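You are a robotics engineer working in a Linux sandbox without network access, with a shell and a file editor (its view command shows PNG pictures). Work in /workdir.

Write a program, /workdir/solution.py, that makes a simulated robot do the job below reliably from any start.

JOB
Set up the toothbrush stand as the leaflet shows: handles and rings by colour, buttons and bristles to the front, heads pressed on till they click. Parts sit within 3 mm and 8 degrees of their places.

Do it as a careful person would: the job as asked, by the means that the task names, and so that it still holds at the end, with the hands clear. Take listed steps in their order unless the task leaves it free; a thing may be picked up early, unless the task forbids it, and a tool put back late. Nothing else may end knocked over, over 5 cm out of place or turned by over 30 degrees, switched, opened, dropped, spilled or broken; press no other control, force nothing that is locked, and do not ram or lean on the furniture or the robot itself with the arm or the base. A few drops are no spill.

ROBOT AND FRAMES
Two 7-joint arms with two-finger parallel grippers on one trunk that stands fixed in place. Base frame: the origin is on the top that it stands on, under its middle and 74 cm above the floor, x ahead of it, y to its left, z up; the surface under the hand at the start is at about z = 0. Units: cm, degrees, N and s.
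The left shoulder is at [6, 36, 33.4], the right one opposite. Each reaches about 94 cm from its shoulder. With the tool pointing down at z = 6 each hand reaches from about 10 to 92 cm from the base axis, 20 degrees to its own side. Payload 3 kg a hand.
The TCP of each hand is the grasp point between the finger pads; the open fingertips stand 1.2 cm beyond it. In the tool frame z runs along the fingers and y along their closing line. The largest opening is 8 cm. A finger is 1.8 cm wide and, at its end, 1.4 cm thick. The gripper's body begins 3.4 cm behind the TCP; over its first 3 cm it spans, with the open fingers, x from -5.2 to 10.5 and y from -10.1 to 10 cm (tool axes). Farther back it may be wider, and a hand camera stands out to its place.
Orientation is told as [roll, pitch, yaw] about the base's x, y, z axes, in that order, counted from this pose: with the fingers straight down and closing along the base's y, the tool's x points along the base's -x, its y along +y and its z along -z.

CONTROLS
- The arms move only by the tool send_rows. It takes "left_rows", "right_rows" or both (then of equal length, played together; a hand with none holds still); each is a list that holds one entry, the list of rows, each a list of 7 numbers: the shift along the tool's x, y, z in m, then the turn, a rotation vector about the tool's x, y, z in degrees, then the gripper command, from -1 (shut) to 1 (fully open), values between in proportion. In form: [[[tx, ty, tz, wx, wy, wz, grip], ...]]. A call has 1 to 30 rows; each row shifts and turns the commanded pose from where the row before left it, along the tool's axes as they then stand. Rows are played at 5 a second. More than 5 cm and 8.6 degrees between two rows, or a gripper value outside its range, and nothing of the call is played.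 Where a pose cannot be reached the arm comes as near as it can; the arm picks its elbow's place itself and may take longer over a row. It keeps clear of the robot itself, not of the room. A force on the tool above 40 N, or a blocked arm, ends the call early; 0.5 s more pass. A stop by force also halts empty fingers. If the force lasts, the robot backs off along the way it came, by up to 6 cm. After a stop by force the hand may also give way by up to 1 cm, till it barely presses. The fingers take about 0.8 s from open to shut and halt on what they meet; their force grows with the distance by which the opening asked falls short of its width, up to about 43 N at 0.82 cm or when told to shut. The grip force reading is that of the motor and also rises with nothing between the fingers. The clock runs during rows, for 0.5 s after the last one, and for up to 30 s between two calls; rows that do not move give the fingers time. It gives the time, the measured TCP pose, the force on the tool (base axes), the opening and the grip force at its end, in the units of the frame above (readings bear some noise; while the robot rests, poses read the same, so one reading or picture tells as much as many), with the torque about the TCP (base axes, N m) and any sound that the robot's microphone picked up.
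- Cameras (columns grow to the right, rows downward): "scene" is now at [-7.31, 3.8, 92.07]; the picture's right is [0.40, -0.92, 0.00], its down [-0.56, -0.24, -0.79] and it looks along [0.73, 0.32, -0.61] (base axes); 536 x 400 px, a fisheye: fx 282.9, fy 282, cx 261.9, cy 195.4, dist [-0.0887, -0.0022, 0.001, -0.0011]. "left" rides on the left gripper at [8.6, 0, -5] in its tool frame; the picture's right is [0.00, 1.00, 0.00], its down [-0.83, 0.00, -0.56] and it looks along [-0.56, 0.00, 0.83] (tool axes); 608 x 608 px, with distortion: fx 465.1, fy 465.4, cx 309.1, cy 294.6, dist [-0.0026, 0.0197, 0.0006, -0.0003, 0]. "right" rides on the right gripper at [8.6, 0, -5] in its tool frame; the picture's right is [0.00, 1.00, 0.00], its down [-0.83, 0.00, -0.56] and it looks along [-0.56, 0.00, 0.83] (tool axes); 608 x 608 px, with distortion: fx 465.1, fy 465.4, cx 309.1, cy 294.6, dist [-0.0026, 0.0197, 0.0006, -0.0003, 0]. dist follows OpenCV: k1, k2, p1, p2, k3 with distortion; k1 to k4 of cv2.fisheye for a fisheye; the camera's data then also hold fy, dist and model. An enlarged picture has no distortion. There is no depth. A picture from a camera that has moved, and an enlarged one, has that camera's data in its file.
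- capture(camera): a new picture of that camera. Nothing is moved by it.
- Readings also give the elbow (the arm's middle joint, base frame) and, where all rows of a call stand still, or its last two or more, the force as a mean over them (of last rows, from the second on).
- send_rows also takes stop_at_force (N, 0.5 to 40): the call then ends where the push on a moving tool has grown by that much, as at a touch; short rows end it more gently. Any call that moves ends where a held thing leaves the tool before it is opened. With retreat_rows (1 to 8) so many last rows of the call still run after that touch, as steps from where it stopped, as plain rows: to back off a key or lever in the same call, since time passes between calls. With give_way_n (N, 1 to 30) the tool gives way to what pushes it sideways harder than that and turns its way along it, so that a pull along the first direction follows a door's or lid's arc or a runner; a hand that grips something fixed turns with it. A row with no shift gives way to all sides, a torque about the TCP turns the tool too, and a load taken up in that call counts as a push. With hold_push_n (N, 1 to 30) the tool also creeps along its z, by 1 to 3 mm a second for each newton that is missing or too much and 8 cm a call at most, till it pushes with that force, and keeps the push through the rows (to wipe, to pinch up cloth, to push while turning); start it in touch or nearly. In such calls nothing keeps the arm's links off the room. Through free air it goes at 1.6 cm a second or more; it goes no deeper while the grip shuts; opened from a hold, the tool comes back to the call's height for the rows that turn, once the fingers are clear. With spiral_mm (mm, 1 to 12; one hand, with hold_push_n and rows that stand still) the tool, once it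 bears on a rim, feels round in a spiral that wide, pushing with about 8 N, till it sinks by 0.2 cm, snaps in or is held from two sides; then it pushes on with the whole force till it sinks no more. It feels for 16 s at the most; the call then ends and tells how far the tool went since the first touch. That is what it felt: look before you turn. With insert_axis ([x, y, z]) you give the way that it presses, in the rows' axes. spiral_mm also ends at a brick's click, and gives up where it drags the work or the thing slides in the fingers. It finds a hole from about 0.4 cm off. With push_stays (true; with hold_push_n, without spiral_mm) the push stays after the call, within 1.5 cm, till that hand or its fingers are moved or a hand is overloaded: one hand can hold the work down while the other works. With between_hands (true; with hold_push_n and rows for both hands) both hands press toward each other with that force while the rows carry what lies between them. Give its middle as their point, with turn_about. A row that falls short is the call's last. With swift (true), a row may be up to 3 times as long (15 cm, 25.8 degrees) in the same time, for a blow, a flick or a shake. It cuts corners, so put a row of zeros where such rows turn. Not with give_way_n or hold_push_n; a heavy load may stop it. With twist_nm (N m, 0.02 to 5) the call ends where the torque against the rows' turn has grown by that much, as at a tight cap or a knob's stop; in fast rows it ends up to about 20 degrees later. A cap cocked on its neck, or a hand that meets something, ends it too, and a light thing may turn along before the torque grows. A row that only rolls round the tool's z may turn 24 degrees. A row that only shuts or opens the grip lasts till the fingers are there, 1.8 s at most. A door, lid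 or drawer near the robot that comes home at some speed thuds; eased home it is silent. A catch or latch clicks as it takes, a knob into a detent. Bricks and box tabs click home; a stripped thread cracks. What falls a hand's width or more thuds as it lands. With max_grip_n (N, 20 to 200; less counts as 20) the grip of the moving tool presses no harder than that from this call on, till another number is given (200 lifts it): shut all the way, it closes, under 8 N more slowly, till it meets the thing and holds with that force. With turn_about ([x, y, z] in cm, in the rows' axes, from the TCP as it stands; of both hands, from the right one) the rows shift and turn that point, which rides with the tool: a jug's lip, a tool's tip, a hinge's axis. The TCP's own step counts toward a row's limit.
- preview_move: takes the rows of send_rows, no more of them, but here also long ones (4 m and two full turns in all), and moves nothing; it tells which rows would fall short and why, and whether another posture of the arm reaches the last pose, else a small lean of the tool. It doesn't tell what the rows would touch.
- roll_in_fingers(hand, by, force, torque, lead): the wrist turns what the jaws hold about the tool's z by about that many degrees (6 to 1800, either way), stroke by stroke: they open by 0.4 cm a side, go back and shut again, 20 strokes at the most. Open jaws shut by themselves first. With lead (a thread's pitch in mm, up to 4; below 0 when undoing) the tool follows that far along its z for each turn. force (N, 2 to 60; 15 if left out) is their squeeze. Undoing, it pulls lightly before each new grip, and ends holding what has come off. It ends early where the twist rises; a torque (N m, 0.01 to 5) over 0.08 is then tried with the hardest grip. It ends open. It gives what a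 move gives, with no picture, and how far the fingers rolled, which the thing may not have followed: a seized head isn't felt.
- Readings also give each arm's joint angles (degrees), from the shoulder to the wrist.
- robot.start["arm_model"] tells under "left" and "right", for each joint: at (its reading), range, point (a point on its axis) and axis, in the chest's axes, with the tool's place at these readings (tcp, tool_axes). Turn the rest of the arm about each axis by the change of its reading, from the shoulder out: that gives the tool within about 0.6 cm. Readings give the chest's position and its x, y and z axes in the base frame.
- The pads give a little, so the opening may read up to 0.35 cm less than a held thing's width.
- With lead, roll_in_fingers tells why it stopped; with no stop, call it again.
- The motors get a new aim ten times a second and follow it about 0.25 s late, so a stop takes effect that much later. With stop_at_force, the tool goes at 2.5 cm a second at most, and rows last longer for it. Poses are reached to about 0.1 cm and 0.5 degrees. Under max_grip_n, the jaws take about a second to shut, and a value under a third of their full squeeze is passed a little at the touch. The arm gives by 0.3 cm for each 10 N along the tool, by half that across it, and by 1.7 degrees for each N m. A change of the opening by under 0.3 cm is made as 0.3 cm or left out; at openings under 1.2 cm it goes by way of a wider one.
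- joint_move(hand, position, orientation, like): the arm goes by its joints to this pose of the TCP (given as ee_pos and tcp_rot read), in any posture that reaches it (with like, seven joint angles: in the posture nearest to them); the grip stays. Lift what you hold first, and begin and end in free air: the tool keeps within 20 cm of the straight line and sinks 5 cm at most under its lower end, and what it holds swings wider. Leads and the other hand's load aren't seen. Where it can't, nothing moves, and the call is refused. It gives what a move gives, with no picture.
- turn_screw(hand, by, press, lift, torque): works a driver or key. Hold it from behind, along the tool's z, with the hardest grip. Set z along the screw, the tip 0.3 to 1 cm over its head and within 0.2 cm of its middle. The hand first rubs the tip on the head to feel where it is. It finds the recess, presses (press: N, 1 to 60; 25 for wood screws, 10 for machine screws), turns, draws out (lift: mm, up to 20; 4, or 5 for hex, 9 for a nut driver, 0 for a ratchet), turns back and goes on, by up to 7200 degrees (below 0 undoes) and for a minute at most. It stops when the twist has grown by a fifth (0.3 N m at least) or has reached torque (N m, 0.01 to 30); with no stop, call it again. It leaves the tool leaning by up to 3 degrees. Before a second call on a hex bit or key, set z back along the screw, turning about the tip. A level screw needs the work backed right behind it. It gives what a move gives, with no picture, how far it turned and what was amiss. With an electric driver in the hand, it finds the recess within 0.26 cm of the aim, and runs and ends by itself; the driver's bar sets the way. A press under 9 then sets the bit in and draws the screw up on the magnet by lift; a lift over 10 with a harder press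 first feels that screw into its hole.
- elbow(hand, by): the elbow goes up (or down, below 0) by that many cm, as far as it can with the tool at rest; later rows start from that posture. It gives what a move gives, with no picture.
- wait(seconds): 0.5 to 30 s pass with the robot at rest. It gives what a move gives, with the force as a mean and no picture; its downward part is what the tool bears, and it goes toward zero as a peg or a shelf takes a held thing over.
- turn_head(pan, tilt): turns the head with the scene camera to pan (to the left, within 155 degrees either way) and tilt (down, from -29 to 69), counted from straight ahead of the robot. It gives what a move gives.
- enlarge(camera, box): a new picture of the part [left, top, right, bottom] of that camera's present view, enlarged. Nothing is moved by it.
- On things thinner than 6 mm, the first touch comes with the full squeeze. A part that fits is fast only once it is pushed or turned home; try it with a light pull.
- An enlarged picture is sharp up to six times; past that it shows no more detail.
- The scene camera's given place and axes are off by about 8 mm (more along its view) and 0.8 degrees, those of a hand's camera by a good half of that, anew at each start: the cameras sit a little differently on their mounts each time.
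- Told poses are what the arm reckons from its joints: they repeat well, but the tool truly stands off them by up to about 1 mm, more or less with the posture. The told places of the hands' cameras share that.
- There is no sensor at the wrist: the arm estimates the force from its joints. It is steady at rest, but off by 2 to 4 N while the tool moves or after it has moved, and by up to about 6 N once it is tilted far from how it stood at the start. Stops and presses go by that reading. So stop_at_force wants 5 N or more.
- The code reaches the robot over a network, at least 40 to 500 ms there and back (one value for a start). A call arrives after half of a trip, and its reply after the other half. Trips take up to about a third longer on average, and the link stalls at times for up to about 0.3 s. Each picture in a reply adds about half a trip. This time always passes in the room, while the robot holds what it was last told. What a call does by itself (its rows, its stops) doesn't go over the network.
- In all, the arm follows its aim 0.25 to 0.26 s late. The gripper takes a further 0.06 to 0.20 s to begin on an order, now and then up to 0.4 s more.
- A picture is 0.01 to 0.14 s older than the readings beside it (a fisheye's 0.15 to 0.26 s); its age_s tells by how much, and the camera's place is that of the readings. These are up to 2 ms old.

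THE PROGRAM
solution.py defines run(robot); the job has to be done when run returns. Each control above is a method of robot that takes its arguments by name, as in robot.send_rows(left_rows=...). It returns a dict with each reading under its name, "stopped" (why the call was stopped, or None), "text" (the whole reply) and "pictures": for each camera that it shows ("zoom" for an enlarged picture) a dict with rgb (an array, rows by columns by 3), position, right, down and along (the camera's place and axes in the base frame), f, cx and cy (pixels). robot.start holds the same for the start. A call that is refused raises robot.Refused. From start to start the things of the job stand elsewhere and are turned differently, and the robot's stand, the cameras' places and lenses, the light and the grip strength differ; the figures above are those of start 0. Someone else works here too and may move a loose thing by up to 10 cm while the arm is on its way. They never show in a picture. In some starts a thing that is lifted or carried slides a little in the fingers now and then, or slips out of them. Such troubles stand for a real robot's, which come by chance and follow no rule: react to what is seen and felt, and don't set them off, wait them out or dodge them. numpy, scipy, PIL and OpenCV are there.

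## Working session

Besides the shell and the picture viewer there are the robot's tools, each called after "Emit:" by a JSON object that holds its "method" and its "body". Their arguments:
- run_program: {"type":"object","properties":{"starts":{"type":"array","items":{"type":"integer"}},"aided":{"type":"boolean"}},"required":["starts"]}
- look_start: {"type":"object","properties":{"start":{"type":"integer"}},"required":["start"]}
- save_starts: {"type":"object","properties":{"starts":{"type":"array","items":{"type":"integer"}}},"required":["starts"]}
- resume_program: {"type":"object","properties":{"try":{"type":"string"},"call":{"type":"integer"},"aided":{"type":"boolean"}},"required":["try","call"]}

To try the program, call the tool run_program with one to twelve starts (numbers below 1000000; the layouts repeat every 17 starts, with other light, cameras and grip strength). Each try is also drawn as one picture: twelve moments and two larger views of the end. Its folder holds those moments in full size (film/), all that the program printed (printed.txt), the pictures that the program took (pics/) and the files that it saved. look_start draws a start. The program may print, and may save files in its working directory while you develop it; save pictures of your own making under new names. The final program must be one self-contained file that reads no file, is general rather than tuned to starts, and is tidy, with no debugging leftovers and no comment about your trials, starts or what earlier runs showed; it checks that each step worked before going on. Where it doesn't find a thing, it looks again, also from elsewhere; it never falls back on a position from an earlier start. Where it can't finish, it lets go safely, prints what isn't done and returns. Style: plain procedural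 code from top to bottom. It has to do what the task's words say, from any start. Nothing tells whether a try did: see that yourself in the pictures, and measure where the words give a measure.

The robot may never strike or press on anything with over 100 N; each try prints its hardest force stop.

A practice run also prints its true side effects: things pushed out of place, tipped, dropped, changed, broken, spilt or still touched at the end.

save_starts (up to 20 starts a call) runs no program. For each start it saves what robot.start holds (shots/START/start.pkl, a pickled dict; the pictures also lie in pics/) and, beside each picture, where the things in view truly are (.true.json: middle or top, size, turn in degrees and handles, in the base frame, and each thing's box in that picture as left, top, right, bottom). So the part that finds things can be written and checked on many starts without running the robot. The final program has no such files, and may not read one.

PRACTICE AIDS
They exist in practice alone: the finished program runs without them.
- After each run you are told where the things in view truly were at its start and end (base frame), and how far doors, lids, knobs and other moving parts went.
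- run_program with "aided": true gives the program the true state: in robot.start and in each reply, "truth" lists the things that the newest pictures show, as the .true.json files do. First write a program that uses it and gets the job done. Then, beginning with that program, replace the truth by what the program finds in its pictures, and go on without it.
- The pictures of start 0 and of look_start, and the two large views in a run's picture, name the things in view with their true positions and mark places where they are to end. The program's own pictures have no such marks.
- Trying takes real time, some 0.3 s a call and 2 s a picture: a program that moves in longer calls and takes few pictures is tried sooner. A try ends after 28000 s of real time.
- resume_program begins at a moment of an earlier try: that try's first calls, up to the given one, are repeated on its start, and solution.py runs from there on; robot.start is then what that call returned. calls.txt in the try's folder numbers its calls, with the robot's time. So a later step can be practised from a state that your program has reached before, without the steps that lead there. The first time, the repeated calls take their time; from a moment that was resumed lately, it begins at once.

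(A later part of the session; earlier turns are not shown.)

```bash
cd /workdir && cat src/a_maths.py src/b_shapes.py src/e_arms.py
```

```text
"""Sets up the toothbrush stand in the order of its leaflet.

Lengths are in cm and angles in degrees. A pose is a 4 x 4 matrix. The frame of
a part has its origin in the middle of its foot, z along its axis and x to its
front. The frame of the stand lies on its plate, with x to the side of the dots.
"""
from itertools import islice, takewhile

import cv2
import numpy as np
from scipy.optimize import least_squares
from scipy.spatial.transform import Rotation

UP = np.array([0.0, 0.0, 1.0])


# ------------------------------------------------------------------ poses

def frame(origin=(0, 0, 0), turn=(0, 0, 0)):
    """The pose with this origin and this rotation vector."""
    pose = np.eye(4)
    pose[:3, :3] = cv2.Rodrigues(np.radians(np.array(turn, float)))[0]
    pose[:3, 3] = origin
    return pose


def inverse(pose):
    return np.linalg.inv(pose)


def carry(pose, points):
    return np.asarray(points, float) @ pose[:3, :3].T + pose[:3, 3]


def moved(pose, by):
    return frame(by) @ pose


def rotation_of(pose):
    return Rotation.from_matrix(pose[:3, :3]).as_rotvec(degrees=True)


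def is_near(pose, other, shift, turn):
    offset = inverse(other) @ pose
    return length(offset[:3, 3]) < shift and length(rotation_of(offset)) < turn


def heading(vector):
    return np.degrees(np.arctan2(vector[1], vector[0]))


def direction(angle):
    return np.array([np.cos(np.radians(angle)), np.sin(np.radians(angle)), 0.0])


def wrap(angle, period=360.0):
    return (angle + period / 2) % period - period / 2


def lean_of(pose):
    return np.degrees(np.arccos(np.clip(pose[2, 2], -1, 1)))


def is_fallen(pose):
    return lean_of(pose) > 35


def length(vectors):
    return np.linalg.norm(vectors, axis=-1)


def unit(vectors):
    return vectors / np.maximum(length(vectors)[..., None], 1e-9)


def grid(*axes):
    return np.stack(np.meshgrid(*axes, indexing='ij'), -1).reshape(-1, len(axes)).astype(float)


def span(half, step):
    count = int(round(half / step))
    return np.arange(-count, count + 1) * step


# ------------------------------------------------------------------ the kit

def circle(z, radius, centre=(0, 0)):
    """Points and tangents round a level circle."""
    angles = np.linspace(0, 2 * np.pi, int(np.clip(36 * radius, 14, 44)), endpoint=False)
    cos, sin = np.cos(angles), np.sin(angles)
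    return np.c_[centre[0] + radius * cos, centre[1] + radius * sin, z + 0 * cos, -sin, cos, 0 * cos]


def line(start, end):
    """Points and tangents along a straight edge."""
    start, end = np.array(start, float), np.array(end, float)
    count = max(2, int(length(end - start) / 0.3))
    points = start + (np.arange(count)[:, None] + 0.5) / count * (end - start)
    return np.c_[points, np.tile(unit(end - start), (count, 1))]


def rectangle(z, half, centre=(0, 0)):
    corners = [(centre[0] + a * half[0], centre[1] + b * half[1], z)
               for a, b in ((1, 1), (-1, 1), (-1, -1), (1, -1))]
    return np.vstack([line(corners[i - 1], corners[i]) for i in range(4)])


def placed(pose, rows):
    """Rows of a point and a direction, carried by the pose."""
    return np.c_[carry(pose, rows[:, :3]), rows[:, 3:] @ pose[:3, :3].T]


def turned(outline, circles=(), bands=(), faces=(), solid=None, pose=None):
    """A turned body: its outline of (z, radius), its round edges, its coloured bands and end faces."""
    outline = np.array(outline, float)
    sides = np.vstack([line((z0, r0, 0), (z1, r1, 0))
                       for (z0, r0), (z1, r1) in zip(outline, outline[1:]) if z1 - z0 > 0.25])
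    angles = np.linspace(0, 2 * np.pi, 12, endpoint=False)
    outward = np.c_[np.cos(angles), np.sin(angles), 0 * angles]
    patches = []
    for low, high, colour in bands:
        for z in line((0, 0, low), (0, 0, high))[::3, 2]:
            patches.append((colour, np.c_[outward * np.interp(z, *outline.T) + z * UP, outward]))
    for z, radius, colour in faces:
        patches.append((colour, np.c_[outward * radius + z * UP, np.tile(UP if z else -UP, (12, 1))]))
    return dict(pose=np.eye(4) if pose is None else pose, patches=patches, outline=outline,
                solid=outline if solid is None else np.array(solid, float),
                sides=np.c_[sides[:, :2], sides[:, 4] / sides[:, 3]],
                edges=np.vstack([np.zeros((0, 6))] + [circle(*c) for c in circles]))


def shape(height, radius, bodies=(), edges=(), patches=(), box=None):
    """The model of a thing. Edges are points with tangents, patches points with normals, discs points with radii."""
    edges, patches, discs = [np.zeros((0, 6))] + list(edges), list(patches), [np.zeros((0, 4))]
    if box is not None:
        discs.append(grid([0], np.linspace(-1, 1, 4) * (box[1] - box[0]), np.linspace(0, height, 5), [box[0] + 0.1]))
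    for body in bodies:
        heights, radii = body['outline'].T
        levels = np.union1d(heights, np.arange(heights[0], heights[-1], 1.5))
        discs.append(np.c_[carry(body['pose'], levels[:, None] * UP), np.interp(levels, heights, radii)])
        edges.append(placed(body['pose'], body['edges']))
        patches += [(colour, placed(body['pose'], rows)) for colour, rows in body['patches']]
    return dict(height=height, radius=radius, bodies=list(bodies), box=box,
                edges=np.vstack(edges), discs=np.vstack(discs),
                patches=np.vstack([np.zeros((0, 6))] + [rows for _, rows in patches]),
                colours=np.array([colour for colour, rows in patches for _ in rows], str))


def resting(model, lean, upper=0.0):
    """The model's pose on the floor under its middle, leaning toward -x with its side at the heading upper on top."""
    pose = frame(turn=(0, -lean, 0)) @ frame(-UP * model['height'] / 2, -UP * upper)
    if model['box'] is not None:
        lowest = carry(pose, (grid((-1, 1), (-1, 1), (-1, 1)) + UP) * model['box'])[:, 2]
    else:
        lowest = carry(pose, model['discs'][:, :3])[:, 2] - model['discs'][:, 3] * np.sin(np.radians(lean))
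    return moved(pose, -UP * lowest.min())


def facing_front(z):
    return frame((0, 0, z), (0, 90, 0))


# The button of a handle and the stripe under it.
HANDLE_FRONT = shape(15, 1.35, edges=[placed(facing_front(8.97), circle(1.4, 0.59)),
                                      *(line((1.35, y, 3.7), (1.35, y, 7.3)) for y in (-0.22, 0.22))])


def handle_shape(colour):
    body = turned([(0, 1.35), (11.2, 1.35), (11.21, 1.15), (12.4, 1.07), (12.41, 0.49), (13.2, 0.44),
                   (13.21, 0.2), (15, 0.18)],
                  circles=[(0.07, 1.34), (11.2, 1.33), (11.2, 1.15), (12.4, 1.0), (13.2, 0.4)],
                  bands=[(1.7, 11, colour)])
    return shape(15, 1.35, [body], edges=[HANDLE_FRONT['edges']])


def head_shape():
    stem = turned([(0, 0.72), (1.9, 0.71), (3.4, 0.5), (4.8, 0.33), (5.7, 0.33)], circles=[(0.04, 0.71)])
    disc = turned([(-0.37, 0.63), (0.2, 0.63), (0.21, 0.5), (0.9, 0.5)], circles=[(-0.37, 0.62), (0.9, 0.48)],
                  pose=facing_front(6.28))
    tufts = [placed(facing_front(6.28) @ frame(turn=UP * angle), line((0.47, 0, 0.25), (0.47, 0, 0.9)))
             for angle in np.arange(22.5, 360, 45)]
    return shape(6.9, 0.7, [stem, disc], edges=tufts)


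def ring_shape(colour):
    return shape(0.8, 1.0, [turned([(0, 1.0), (0.8, 1.0)], circles=[(0, 1.0), (0.8, 1.0), (0.8, 0.58)],
                                   bands=[(0.25, 0.85, colour)], faces=[(0.8, 0.8, colour), (0, 0.8, colour)])])


def cover_shape(bands):
    return shape(10.0, 1.45, [turned([(0, 1.45), (9.5, 1.44), (10, 1.33)], [(0, 1.45), (9.52, 1.43), (10, 1.33)], bands,
                                     solid=[(9.5, 1.42), (10, 1.33)])])


def floss_shape():
    sides = [np.c_[grid([0.8 * s], (-1.4, 0, 1.4), (0.7, 1.4, 3.9)), np.tile((s, 0, 0), (9, 1))] for s in (-1, 1)]
    sides += [np.c_[grid([0], [2.1 * s], (0.8, 2.3, 3.8)), np.tile((0, s, 0), (3, 1))] for s in (-1, 1)]
    sides += [np.c_[grid([0], (-1.4, -0.5, 0.5, 1.4), [2.3 + 2.3 * s]), np.tile((0, 0, s), (4, 1))] for s in (-1, 1)]
    return shape(4.6, 2.2, patches=[('pink', rows) for rows in sides], box=np.array([0.79, 2.1, 2.3]))


COLOURS = ('red', 'green', 'blue')

# Middle on the plate, height of the rim, inner and outer radius (for the floss: half sizes).
SOCKETS = {
    'first cup': ((-3.6, -10.5), 0.8, 2.63, 2.90),
    'second cup': ((-3.6, -3.0), 0.8, 2.63, 2.90),
    'floss': ((-3.6, 10.8), 1.4, (0.97, 2.26), (1.19, 2.49)),
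    'pump': ((-3.6, 4.2), 1.6, 1.96, 2.23),
    'pot': ((2.6, 11.5), 1.4, 1.71, 1.98),
    'timer': ((2.6, 6.4), 1.6, 1.21, 1.48),
    'red': ((2.6, -11.0), 2.4, 1.505, 1.77),
    'green': ((2.6, -5.0), 2.4, 1.505, 1.77),
    'blue': ((2.6, 1.0), 2.4, 1.505, 1.77),
}
PLATE_HALF = np.array([7.0, 14.5])
PLATE_HEIGHT = 1.4
TRAY_MIDDLE = np.array([5.5, 0.0])
TRAY_HALF = np.array([15.0, 39.0])
TRAY_HEIGHT = 0.9


def rim_edges(name):
    centre, z, *sizes = SOCKETS[name]
    return np.vstack([(rectangle if name == 'floss' else circle)(z, size, centre) for size in sizes])


def post(height, radius):
    """A solid that takes the room of a socket or a holder."""
    if np.ndim(radius):
        return shape(height, radius[1], box=np.array([*radius, height / 2]))
    return shape(height, radius, [turned([(0, radius), (height, radius)], circles=[(0, radius), (height, radius)])])


POSTS = {name: post(z, outer) for name, (_, z, _, outer) in SOCKETS.items()}

SHAPES = {
    'stand': shape(2.4, 15.0, edges=[rim_edges(name) for name in SOCKETS]),
    'cup': shape(8.5, 2.85, [turned(
        [(0, 2.45), (8.5, 2.85)], circles=[(0.08, 2.43), (8.46, 2.83), (8.48, 2.54)],
        bands=[(1, 8.4, 'teal')], faces=[(8.5, 2.0, 'teal'), (0, 1.6, 'teal')])]),
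    'floss': floss_shape(),
    'pump': shape(13.6, 1.8, [turned(
        [(0, 1.82), (11.05, 1.81), (12.8, 1.57), (13.6, 1.13)],
        circles=[(0.2, 1.79), (2.1, 1.81), (2.95, 1.81), (9.5, 1.81), (10.52, 1.81), (11.03, 1.79), (13.6, 1.1)],
        bands=[(2.2, 2.9, 'purple'), (9.7, 10.4, 'purple'), (11.2, 13.4, 'purple')], faces=[(13.6, 0.6, 'purple')])]),
    'pot': shape(6.4, 1.6, [turned(
        [(0, 1.56), (5.2, 1.56), (5.21, 1.6), (6.4, 1.6)],
        circles=[(0.12, 1.54), (1.61, 1.57), (1.94, 1.57), (4.6, 1.57), (4.96, 1.57), (5.2, 1.6), (6.34, 1.59)],
        bands=[(0.4, 1.4, 'yellow'), (2.0, 3.2, 'yellow')], faces=[(0, 1.0, 'yellow')])]),
    'timer': shape(8.6, 1.05, [
        turned([(0, 1.05), (1.9, 1.05)], circles=[(0.05, 1.03), (1.88, 1.03)],
               bands=[(1.0, 1.9, 'orange')], faces=[(0, 0.6, 'orange')]),
        turned([(1.9, 0.7), (3.2, 0.68), (4.3, 0.1), (5.4, 0.68), (6.7, 0.7)]),
        turned([(6.7, 1.01), (8.6, 1.03)], circles=[(6.7, 1.01), (8.56, 1.03)],
               bands=[(6.9, 8.5, 'orange')], faces=[(8.6, 0.6, 'orange')])]),
    'head': head_shape(),
    'cover': cover_shape([]),
    'lying cover': cover_shape([(1, 10, 'clear')]),
    **{colour + ' handle': handle_shape(colour) for colour in COLOURS},
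    **{colour + ' ring': ring_shape(colour) for colour in COLOURS},
}

FITTINGS = shape(2.4, 40.0, edges=[
    SHAPES['stand']['edges'], SHAPES['stand']['edges'] * (1, 1, 0, 1, 1, 1),
    rectangle(0, PLATE_HALF), rectangle(-PLATE_HEIGHT, PLATE_HALF),
    *(rectangle(-PLATE_HEIGHT, TRAY_HALF + beyond, TRAY_MIDDLE) for beyond in (-0.8, 0)),
    rectangle(-PLATE_HEIGHT - TRAY_HEIGHT, TRAY_HALF, TRAY_MIDDLE)])

BRISTLES = dict(SHAPES['head'], bodies=SHAPES['head']['bodies'][1:],
                edges=SHAPES['head']['edges'][SHAPES['head']['edges'][:, 2] > 5])

# Hue, its tolerance, and the least saturation, in a picture where the plate has PLATE_TINT.
HUES = {
    'red': (4, 12, 0.36), 'orange': (25, 9, 0.58), 'yellow': (48, 11, 0.52), 'green': (122, 28, 0.24),
    'teal': (174, 18, 0.27), 'blue': (218, 15, 0.24), 'purple': (272, 26, 0.25), 'pink': (347, 15, 0.22),
}
PLATE_TINT = np.array([1.066, 1.016, 0.918])

# Height and radius of the rings and pegs that hold parts on the tray.
HOLDERS = {'handle': (1.3, 1.85), 'pump': (1.3, 2.3), 'timer': (1.0, 1.55),
           'ring': (0.7, 0.4), 'head': (1.2, 0.2), 'cover': (0.7, 1.15)}

# For each kind: heights at which it is gripped (the best first), others that do for moving it aside, its width,
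# how far it slides into or onto its place, and the height of that place on the handle that carries it.
KINDS = {
    'cup': dict(grips=(7.0, 7.6), spare=(6.6, 4.3, 1.5), width=5.65, entry=0.8),
    'floss': dict(grips=(3.5, 3.8), spare=(3.1, 2.3, 1.1), width=4.2, entry=1.4),
    'pump': dict(grips=(10.9,), spare=(10.5, 7.0, 3.0), width=3.6, entry=1.6),
    'pot': dict(grips=(5.3, 5.9), spare=(4.9, 3.2, 1.2), width=3.2, entry=1.4),
    'timer': dict(grips=(7.6, 8.1), spare=(7.2, 1.0), width=2.1, entry=1.6),
    'handle': dict(grips=(11.85,), spare=(11.4, 8.0, 5.0, 2.0), width=2.7, entry=2.4),
    'ring': dict(grips=(1.35,), spare=(0.9, 0.4, -0.55), width=2.0, entry=2.6, seat=12.4),
    'head': dict(grips=(3.9,), spare=(3.5, 1.2), width=1.25, entry=1.8, seat=13.2),
    'cover': dict(grips=(8.4, 9.3), spare=(8.0, 5.0, 1.6), width=2.9, entry=8.9, seat=11.2),
}

# The leaflet's steps: the part's kind and the socket that it goes into or above.
STEPS = ([('cup', 'first cup'), ('cup', 'second cup')]
         + [(kind, kind) for kind in ('floss', 'pump', 'pot', 'timer')]
         + [(kind, colour) for kind in ('handle', 'ring', 'head', 'cover') for colour in COLOURS])


# ------------------------------------------------------------------ the arms

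HANDS = {'left': 1, 'right': -1}
FLIP = frame(turn=(180, 0, 0))
WRIST_MIDDLE = -45
ARM_GIVE = 0.035  # cm for each N along the tool


def tool_pose(job, hand):
    turn = Rotation.from_euler('xyz', job['reading'][hand + '_tcp_rot'], degrees=True).as_rotvec(degrees=True)
    return frame(job['reading'][hand + '_ee_pos'], turn) @ frame(turn=(0, 180, 0))


def opening_of(job, hand):
    return job['reading'][hand + '_grip_width']


def attitude(side, tilt=0.0, origin=(0, 0, 0)):
    """The tool pointing down, its camera toward the heading side and lowered by tilt."""
    return frame(origin, UP * side) @ frame(turn=(0, tilt, 0)) @ FLIP


def shoulder(hand):
    return np.array([6.0, 36.0 * HANDS[hand], 0.0])


def bearing(hand, point):
    """The heading of a point from the hand's shoulder."""
    return heading(point - shoulder(hand))


def range_of(hand, point):
    """The level distance of a point from the hand's shoulder."""
    return length((point - shoulder(hand))[:2])


def wrist_angle(hand, pose):
    """The last joint's rough angle at this pose of the tool."""
    side = heading((pose[0, 0] - pose[1, 1], pose[1, 0] + pose[0, 1]))
    return wrap(HANDS[hand] * (side - 180 - bearing(hand, pose[:3, 3])) - WRIST_MIDDLE) + WRIST_MIDDLE


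def side_at(hand, point, wrist):
    """The side on which the camera is when the hand is over the point with this wrist angle."""
    return bearing(hand, point) + 180 + HANDS[hand] * wrist


def split_turn(hand, pose):
    """The camera's side, unwound as the wrist has to take it, and the tool's lean."""
    side = side_at(hand, pose[:3, 3], wrist_angle(hand, pose))
    return side, rotation_of(frame(turn=-UP * side) @ pose @ FLIP)


def path(hand, start, end, step, turn=8.0):
    """Poses on the way from start to end, which bends round the shoulder and turns as the wrist can."""
    first, last = (np.r_[bearing(hand, pose[:3, 3]), range_of(hand, pose[:3, 3]), pose[2, 3], side, lean]
                   for pose in (start, end) for side, lean in [split_turn(hand, pose)])
    change = last - first
    way = length([np.radians(change[0]) * max(first[1], last[1]), *change[1:3]])
    count = max(way / step, (abs(change[3]) + length(change[4:])) / turn)
    return [frame(shoulder(hand) + radius * direction(angle) + z * UP, UP * side) @ frame(turn=lean) @ FLIP
            for angle, radius, z, side, *lean in np.linspace(first, last, int(count) + 2)[1:]]


def rows_along(start, poses, opening):
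    steps = [inverse(before) @ after for before, after in zip([start] + poses, poses)]
    grip = float(np.clip(opening / 4 - 1, -1, 1))
    return [[*(step[:3, 3] / 100).tolist(), *rotation_of(step).tolist(), grip] for step in steps]


def play(job, hand, poses, **options):
    """Leads the hand through the poses. Gives None, or why it did not get there."""
    for first in range(0, len(poses), 30):
        stretch = poses[first:first + 30]
        rows = rows_along(job['aim'][hand], stretch, job['opening'][hand])
        try:
            job['reading'] = job['robot'].send_rows(**{hand + '_rows': [rows]}, **options)
        except job['robot'].Refused as refusal:
            return f'refused: {refusal}'
        job['heard'] += str(job['reading'].get('heard', ''))
        job['aim'][hand] = stretch[-1]
        stopped = job['reading']['stopped']
        if not stopped and 'hold_push_n' not in options and not is_near(tool_pose(job, hand), stretch[-1], 0.8, 4):
            job['reading'] = job['robot'].wait(seconds=0.5)
            stopped = None if is_near(tool_pose(job, hand), stretch[-1], 0.8, 4) else 'the arm fell short'
        if stopped:
            job['aim'][hand] = tool_pose(job, hand)
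            return stopped
    return None


def move(job, hand, target, step=4.0, **options):
    """Moves the tool straight to the target and lets it settle. Gives None, or why it was stopped."""
    return play(job, hand, path(hand, job['aim'][hand], target, step) + [target], **options)


def move_exactly(job, hand, target, step=4.0):
    """As move, in free air, and again from where the tool truly is if it ends beside the target."""
    for _ in range(3):
        stopped = move(job, hand, target, step)
        if stopped or is_near(tool_pose(job, hand), target, 0.13, 0.7):
            return stopped
        job['aim'][hand] = tool_pose(job, hand)
    return None if is_near(tool_pose(job, hand), target, 0.4, 2) else 'the pose was not reached'


def set_fingers(job, hand, opening):
    job['opening'][hand] = min(opening, 8.0)
    return play(job, hand, [job['aim'][hand]] * 3)


def look(job, hand):
    picture = job['robot'].capture(camera=hand)['pictures'][hand]
    return make_view(picture, job['mount'].get(hand), job['balance'].get(hand, 1.0),
                     tool_pose(job, hand), opening_of(job, hand))


def posture(job, hand, pose):
    """The joints' angles, places and axes at this pose of the tool, with the elbow up; None near a joint's limit."""
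    model, reading = job['robot'].start['arm_model'][hand], job['reading']
    chest, tool = frame(reading['chest position']), frame(model['tcp'])
    chest[:3, :3], tool[:3, :3] = np.transpose(reading['chest axes']), np.transpose(model['tool_axes'])
    joints = np.array(model['at'])
    joints[0] -= HANDS[hand] * (bearing(hand, pose[:3, 3]) - bearing(hand, tool[:3, 3]))
    joints[6] = wrist_angle(hand, pose)
    for _ in range(40):
        chain, points, axes = chest, [], []
        for point, axis, angle in zip(np.array(model['point']), np.array(model['axis']), joints - model['at']):
            points.append(carry(chain, point))
            axes.append(chain[:3, :3] @ axis)
            chain = chain @ frame(point, axis * angle) @ frame(-point)
        now = chain @ tool
        miss = np.r_[pose[:3, 3] - now[:3, 3], 30 * np.radians(rotation_of(pose @ inverse(now)))]
        if length(miss) < 0.2:
            low, high = np.transpose(model['range'])
            room = np.minimum(joints - low, high - joints)
            return (joints, points, axes) if (room > (10, 10, 10, 7, 10, 10, 22)).all() else None
        slopes = np.c_[np.cross(axes, now[:3, 3] - points), 30 * np.array(axes)].T
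        step = np.linalg.solve(slopes.T @ slopes + np.diag((9, 9, 900, 9, 9, 9, 9)), slopes.T @ miss)
        joints += np.degrees(step) * min(1, 0.3 / abs(step).max())
    return None


def is_easy(job, hand, stations):
    """Whether the arm can take these poses well within its joints' limits, with its wrist and forearm clear of things.

    The forearm bulges inward at the wrist, and swings about the tool when the arm moves its elbow.
    """
    columns = obstacles(job)
    for pose in stations:
        arm = posture(job, hand, pose) if abs(wrist_angle(hand, pose) - WRIST_MIDDLE) < 143 else None
        if arm is None:
            return False
        wrist, axes = arm[1][5], arm[2][4:6]
        forearm = wrist + HANDS[hand] * grid((0, 8, 16), (0, -4, -8)) @ axes
        swings = changes_of(np.outer((-30, 0, 30), (0, 0, 0, 0, 0, 1)), pose)
        if min(distance_to(columns, carry(swing, forearm)) for swing in swings) < 6:
            return False
        if lean_of(pose @ FLIP) > 37 and needed_rise(job, wrist[None], columns, 8) > 0:
            return False
    return True


def straighten(job, hand):
    """Brings the elbow back up if it has wandered round the shoulder, from where the joints soon meet their limits."""
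    if abs(job['reading'][hand + '_joint angles'][2]) < 50:
        return
    lift(job, hand)
    place = job['aim'][hand][:3, 3]
    pose = attitude(side_at(hand, place, WRIST_MIDDLE), 0, place)
    arm = posture(job, hand, pose)
    if arm is not None and not move(job, hand, pose):
        robot, reading = job['robot'], job['reading']
        try:
            job['reading'] = robot.joint_move(hand=hand, position=reading[hand + '_ee_pos'],
                                              orientation=reading[hand + '_tcp_rot'], like=arm[0].tolist())
        except robot.Refused:
            job['reading'] = robot.elbow(hand=hand, by=20)
        job['aim'][hand] = tool_pose(job, hand)


def in_reach(job, hand, stations):
    """Whether the robot finds that the hand can go through these poses, with the other hand parked."""
    take_turn(job, hand)
    if job['opening'][hand] > 0:
        straighten(job, hand)
    poses = [job['aim'][hand]]
    for station in stations:
        poses += path(hand, poses[-1], station, 25, 45)
    rows = rows_along(poses[0], poses[1:31], job['opening'][hand])
    try:
        return 'short' not in job['robot'].preview_move(**{hand + '_rows': [rows]})['text']
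    except job['robot'].Refused:
        return False


# ------------------------------------------------------------------ keeping clear

def hand_points(opening):
    """Points on the gripper and its camera, in the tool's frame."""
    finger = [(x, opening / 2 + y, z) for x in (-0.9, 0, 0.9)
              for y, z in ((0, 1.25), (0.7, 1.25), (1.4, 1.25), (1.5, -0.4), (2.1, -1.2), (2.7, -2))]
    return np.vstack([finger, np.multiply(finger, (1, -1, 1)),
                      grid(span(1.9, 0.95), span(10.1, 1.01), [-3.4]),
                      grid((-2.45, 2.45), span(10.1, 1.01), [-5.7]), grid((-3, 3), span(10.1, 1.01), [-8]),
                      grid((-5.2, -4, -2.8), span(1.7, 0.85), (-4.2, -8.2)),
                      grid((7.3, 8.5, 9.7, 11), span(1.7, 0.85), (-4.7, -8.3)),
                      grid((3, 4, 5, 6), span(1.7, 0.85), [-7]),
                      circle(-11, 4.6)[:, :3], circle(-16, 4.6)[:, :3]])


def columns_of(model, pose):
    """Upright columns (x, y, top, radius) that hold the thing."""
    centres, radii = carry(pose, model['discs'][:, :3]), model['discs'][:, 3]
    return np.c_[centres[:, :2], centres[:, 2] + radii * np.sin(np.radians(lean_of(pose))), radii]


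def things(job, *left_out):
    """Model and pose of each part whose place is known, except some."""
    return [(part['model'], part['pose']) for part in job['parts']
            if part['pose'] is not None and not any(part is each for each in left_out)]


def solids(job, *left_out):
    """Model and pose of the stand's sockets, the tray's holders and the parts, except some."""
    sockets = [(POSTS[name], job['stand'] @ frame((*SOCKETS[name][0], 0))) for name in SOCKETS]
    return sockets + job['holders'] + things(job, *left_out)


def obstacles(job, *left_out):
    return np.vstack([columns_of(*each) for each in solids(job, *left_out)])


def floor_level(stand, points):
    """The height of the plate, the tray or the table under the points."""
    local = carry(inverse(stand), points)[..., :2]
    return (stand[2, 3] - PLATE_HEIGHT * (abs(local) > PLATE_HALF).any(-1)
            - TRAY_HEIGHT * (abs(local - TRAY_MIDDLE) > TRAY_HALF).any(-1))


def ground_clearance(job, points):
    return (points[:, 2] - floor_level(job['stand'], points)).min()


def off_tray(job, points):
    """How far the points lie beyond the tray's rim."""
    return (abs(carry(inverse(job['stand']), points)[..., :2] - TRAY_MIDDLE) - TRAY_HALF).max(-1)


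def surroundings(job, points):
    """How high unknown things may stand at the points: they rise round the tray and round parts that rolled off it."""
    away = off_tray(job, points)
    for place in job['strays']:
        away = np.minimum(away, length(points[:, :2] - place[:2]) - 10)
    return np.minimum(2.5 * (away - 4), 27)


def distance_to(columns, points):
    beside = np.maximum(length(points[:, None, :2] - columns[:, :2]) - columns[:, 3], 0)
    return np.hypot(beside, np.maximum(points[:, None, 2] - columns[:, 2], 0)).min()


def clearance(job, points, columns):
    """How far the points keep from the columns, and from whatever may stand round the tray."""
    surround = np.maximum((points[:, 2] - surroundings(job, points)) / 2.7, points[:, 2] - 27)
    return min(distance_to(columns, points), surround.min())


def needed_rise(job, points, columns, margin):
    """How far the points have to rise to pass over everything by the margin."""
    near = length(points[:, None, :2] - columns[:, :2]) < columns[:, 3] + margin
    tops = np.max([(near * columns[:, 2]).max(1), surroundings(job, points), floor_level(job['stand'], points)], axis=0)
    return (tops + margin - points[:, 2]).max()


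def travel(job, hand, target, load=None):
    """Goes to the target over everything on the way. A load, a part in the hand, is kept as low as that allows."""
    start, margin, step = job['aim'][hand], 2.5, 3.4
    points = np.vstack([hand_points(opening_of(job, hand)), circle(-17, 10)[:, :3], circle(-17, 15)[:, :3]])
    if load is not None:
        discs = load['model']['discs']
        rims = np.vstack([discs[:, :3] + discs[:, 3:] * direction(angle) for angle in range(0, 360, 45)])
        points, margin, step = np.vstack([points, carry(load['held'], rims)]), 2.6, 2.2
    columns = obstacles(job, load)
    stations = [start] + path(hand, start, moved(target, UP * (start[2, 3] - target[2, 3])), step)
    rises = np.array([needed_rise(job, carry(pose, points), columns, margin) for pose in stations])
    rises[0] = max(rises[0], 0)
    last = slice(None) if load is None else -1
    rises[last] = np.maximum(rises[last], target[2, 3] - start[2, 3])
    index = np.arange(len(rises))
    rises = (rises - step * abs(index[:, None] - index)).max(1)
    rises = np.minimum(np.maximum.accumulate(rises), np.maximum.accumulate(rises[::-1])[::-1])
    stations = [moved(pose, UP * rise) for pose, rise in zip(stations, rises)]
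    stopped = move(job, hand, stations[0], 1.4 * step) if rises[0] > 0.05 else None
    return stopped or play(job, hand, stations[1:] + stations[-1:]) or move_exactly(job, hand, target, 1.4 * step)


def lift(job, hand):
    """Lifts the hand above everything; an arm at full stretch gets there with the tool upright and drawn in."""
    aim = job['aim'][hand]
    if aim[2, 3] < 39 and move(job, hand, moved(aim, UP * (40 - aim[2, 3]))):
        place = shoulder(hand) + min(range_of(hand, aim[:3, 3]), 62) * direction(bearing(hand, aim[:3, 3])) + 40 * UP
        move(job, hand, attitude(split_turn(hand, aim)[0], 0, place))


def park(job, hand):
    """Lifts the hand and takes it out to its own side."""
    place = np.array([46, 68 * HANDS[hand], 40])
    if length(job['aim'][hand][:3, 3] - place) > 3:
        lift(job, hand)
        wrist = np.clip(wrist_angle(hand, job['aim'][hand]), WRIST_MIDDLE - 60, WRIST_MIDDLE + 60)
        move(job, hand, attitude(side_at(hand, place, wrist), 0, place))


def take_turn(job, hand):
    """Clears the way for this hand by parking the other."""
    park(job, 'right' if hand == 'left' else 'left')


def viewpoint(point, side, tilt, height):
    """The tool's pose at this height from which its camera, on that side, has the point in full view."""
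    camera = carry(attitude(0, tilt, UP * height), (8.6, 0, -5))
    ahead = (camera[2] - point[2]) * np.tan(np.radians(25 + tilt)) - camera[0]
    return attitude(side, tilt, np.r_[point[:2], height] + ahead * direction(side))


def look_at(job, hand, point, side, tilt=0.0, height=26.0):
    """A view of the point from that side, or from as near to it as the arm can go; None if it can't."""
    columns, points = obstacles(job), hand_points(opening_of(job, hand))
    for turn in (0, 20, -20, 40, -40, 60, -60):
        poses = (viewpoint(point, side + turn, tilt, level) for level in np.arange(height, height + 16, 2))
        pose = next((each for each in poses if clearance(job, carry(each, points), columns) > 2.5), None)
        if pose is not None and is_easy(job, hand, [pose]) and in_reach(job, hand, [pose]):
            return None if travel(job, hand, pose) else look(job, hand)
    return None


def look_from(job, hand, point, sides, height):
    """Views of the point from those of these sides that the arm can get to."""
    views = [look_at(job, hand, point, side, height=height) for side in sides]
    return [view for view in views if view is not None]
```

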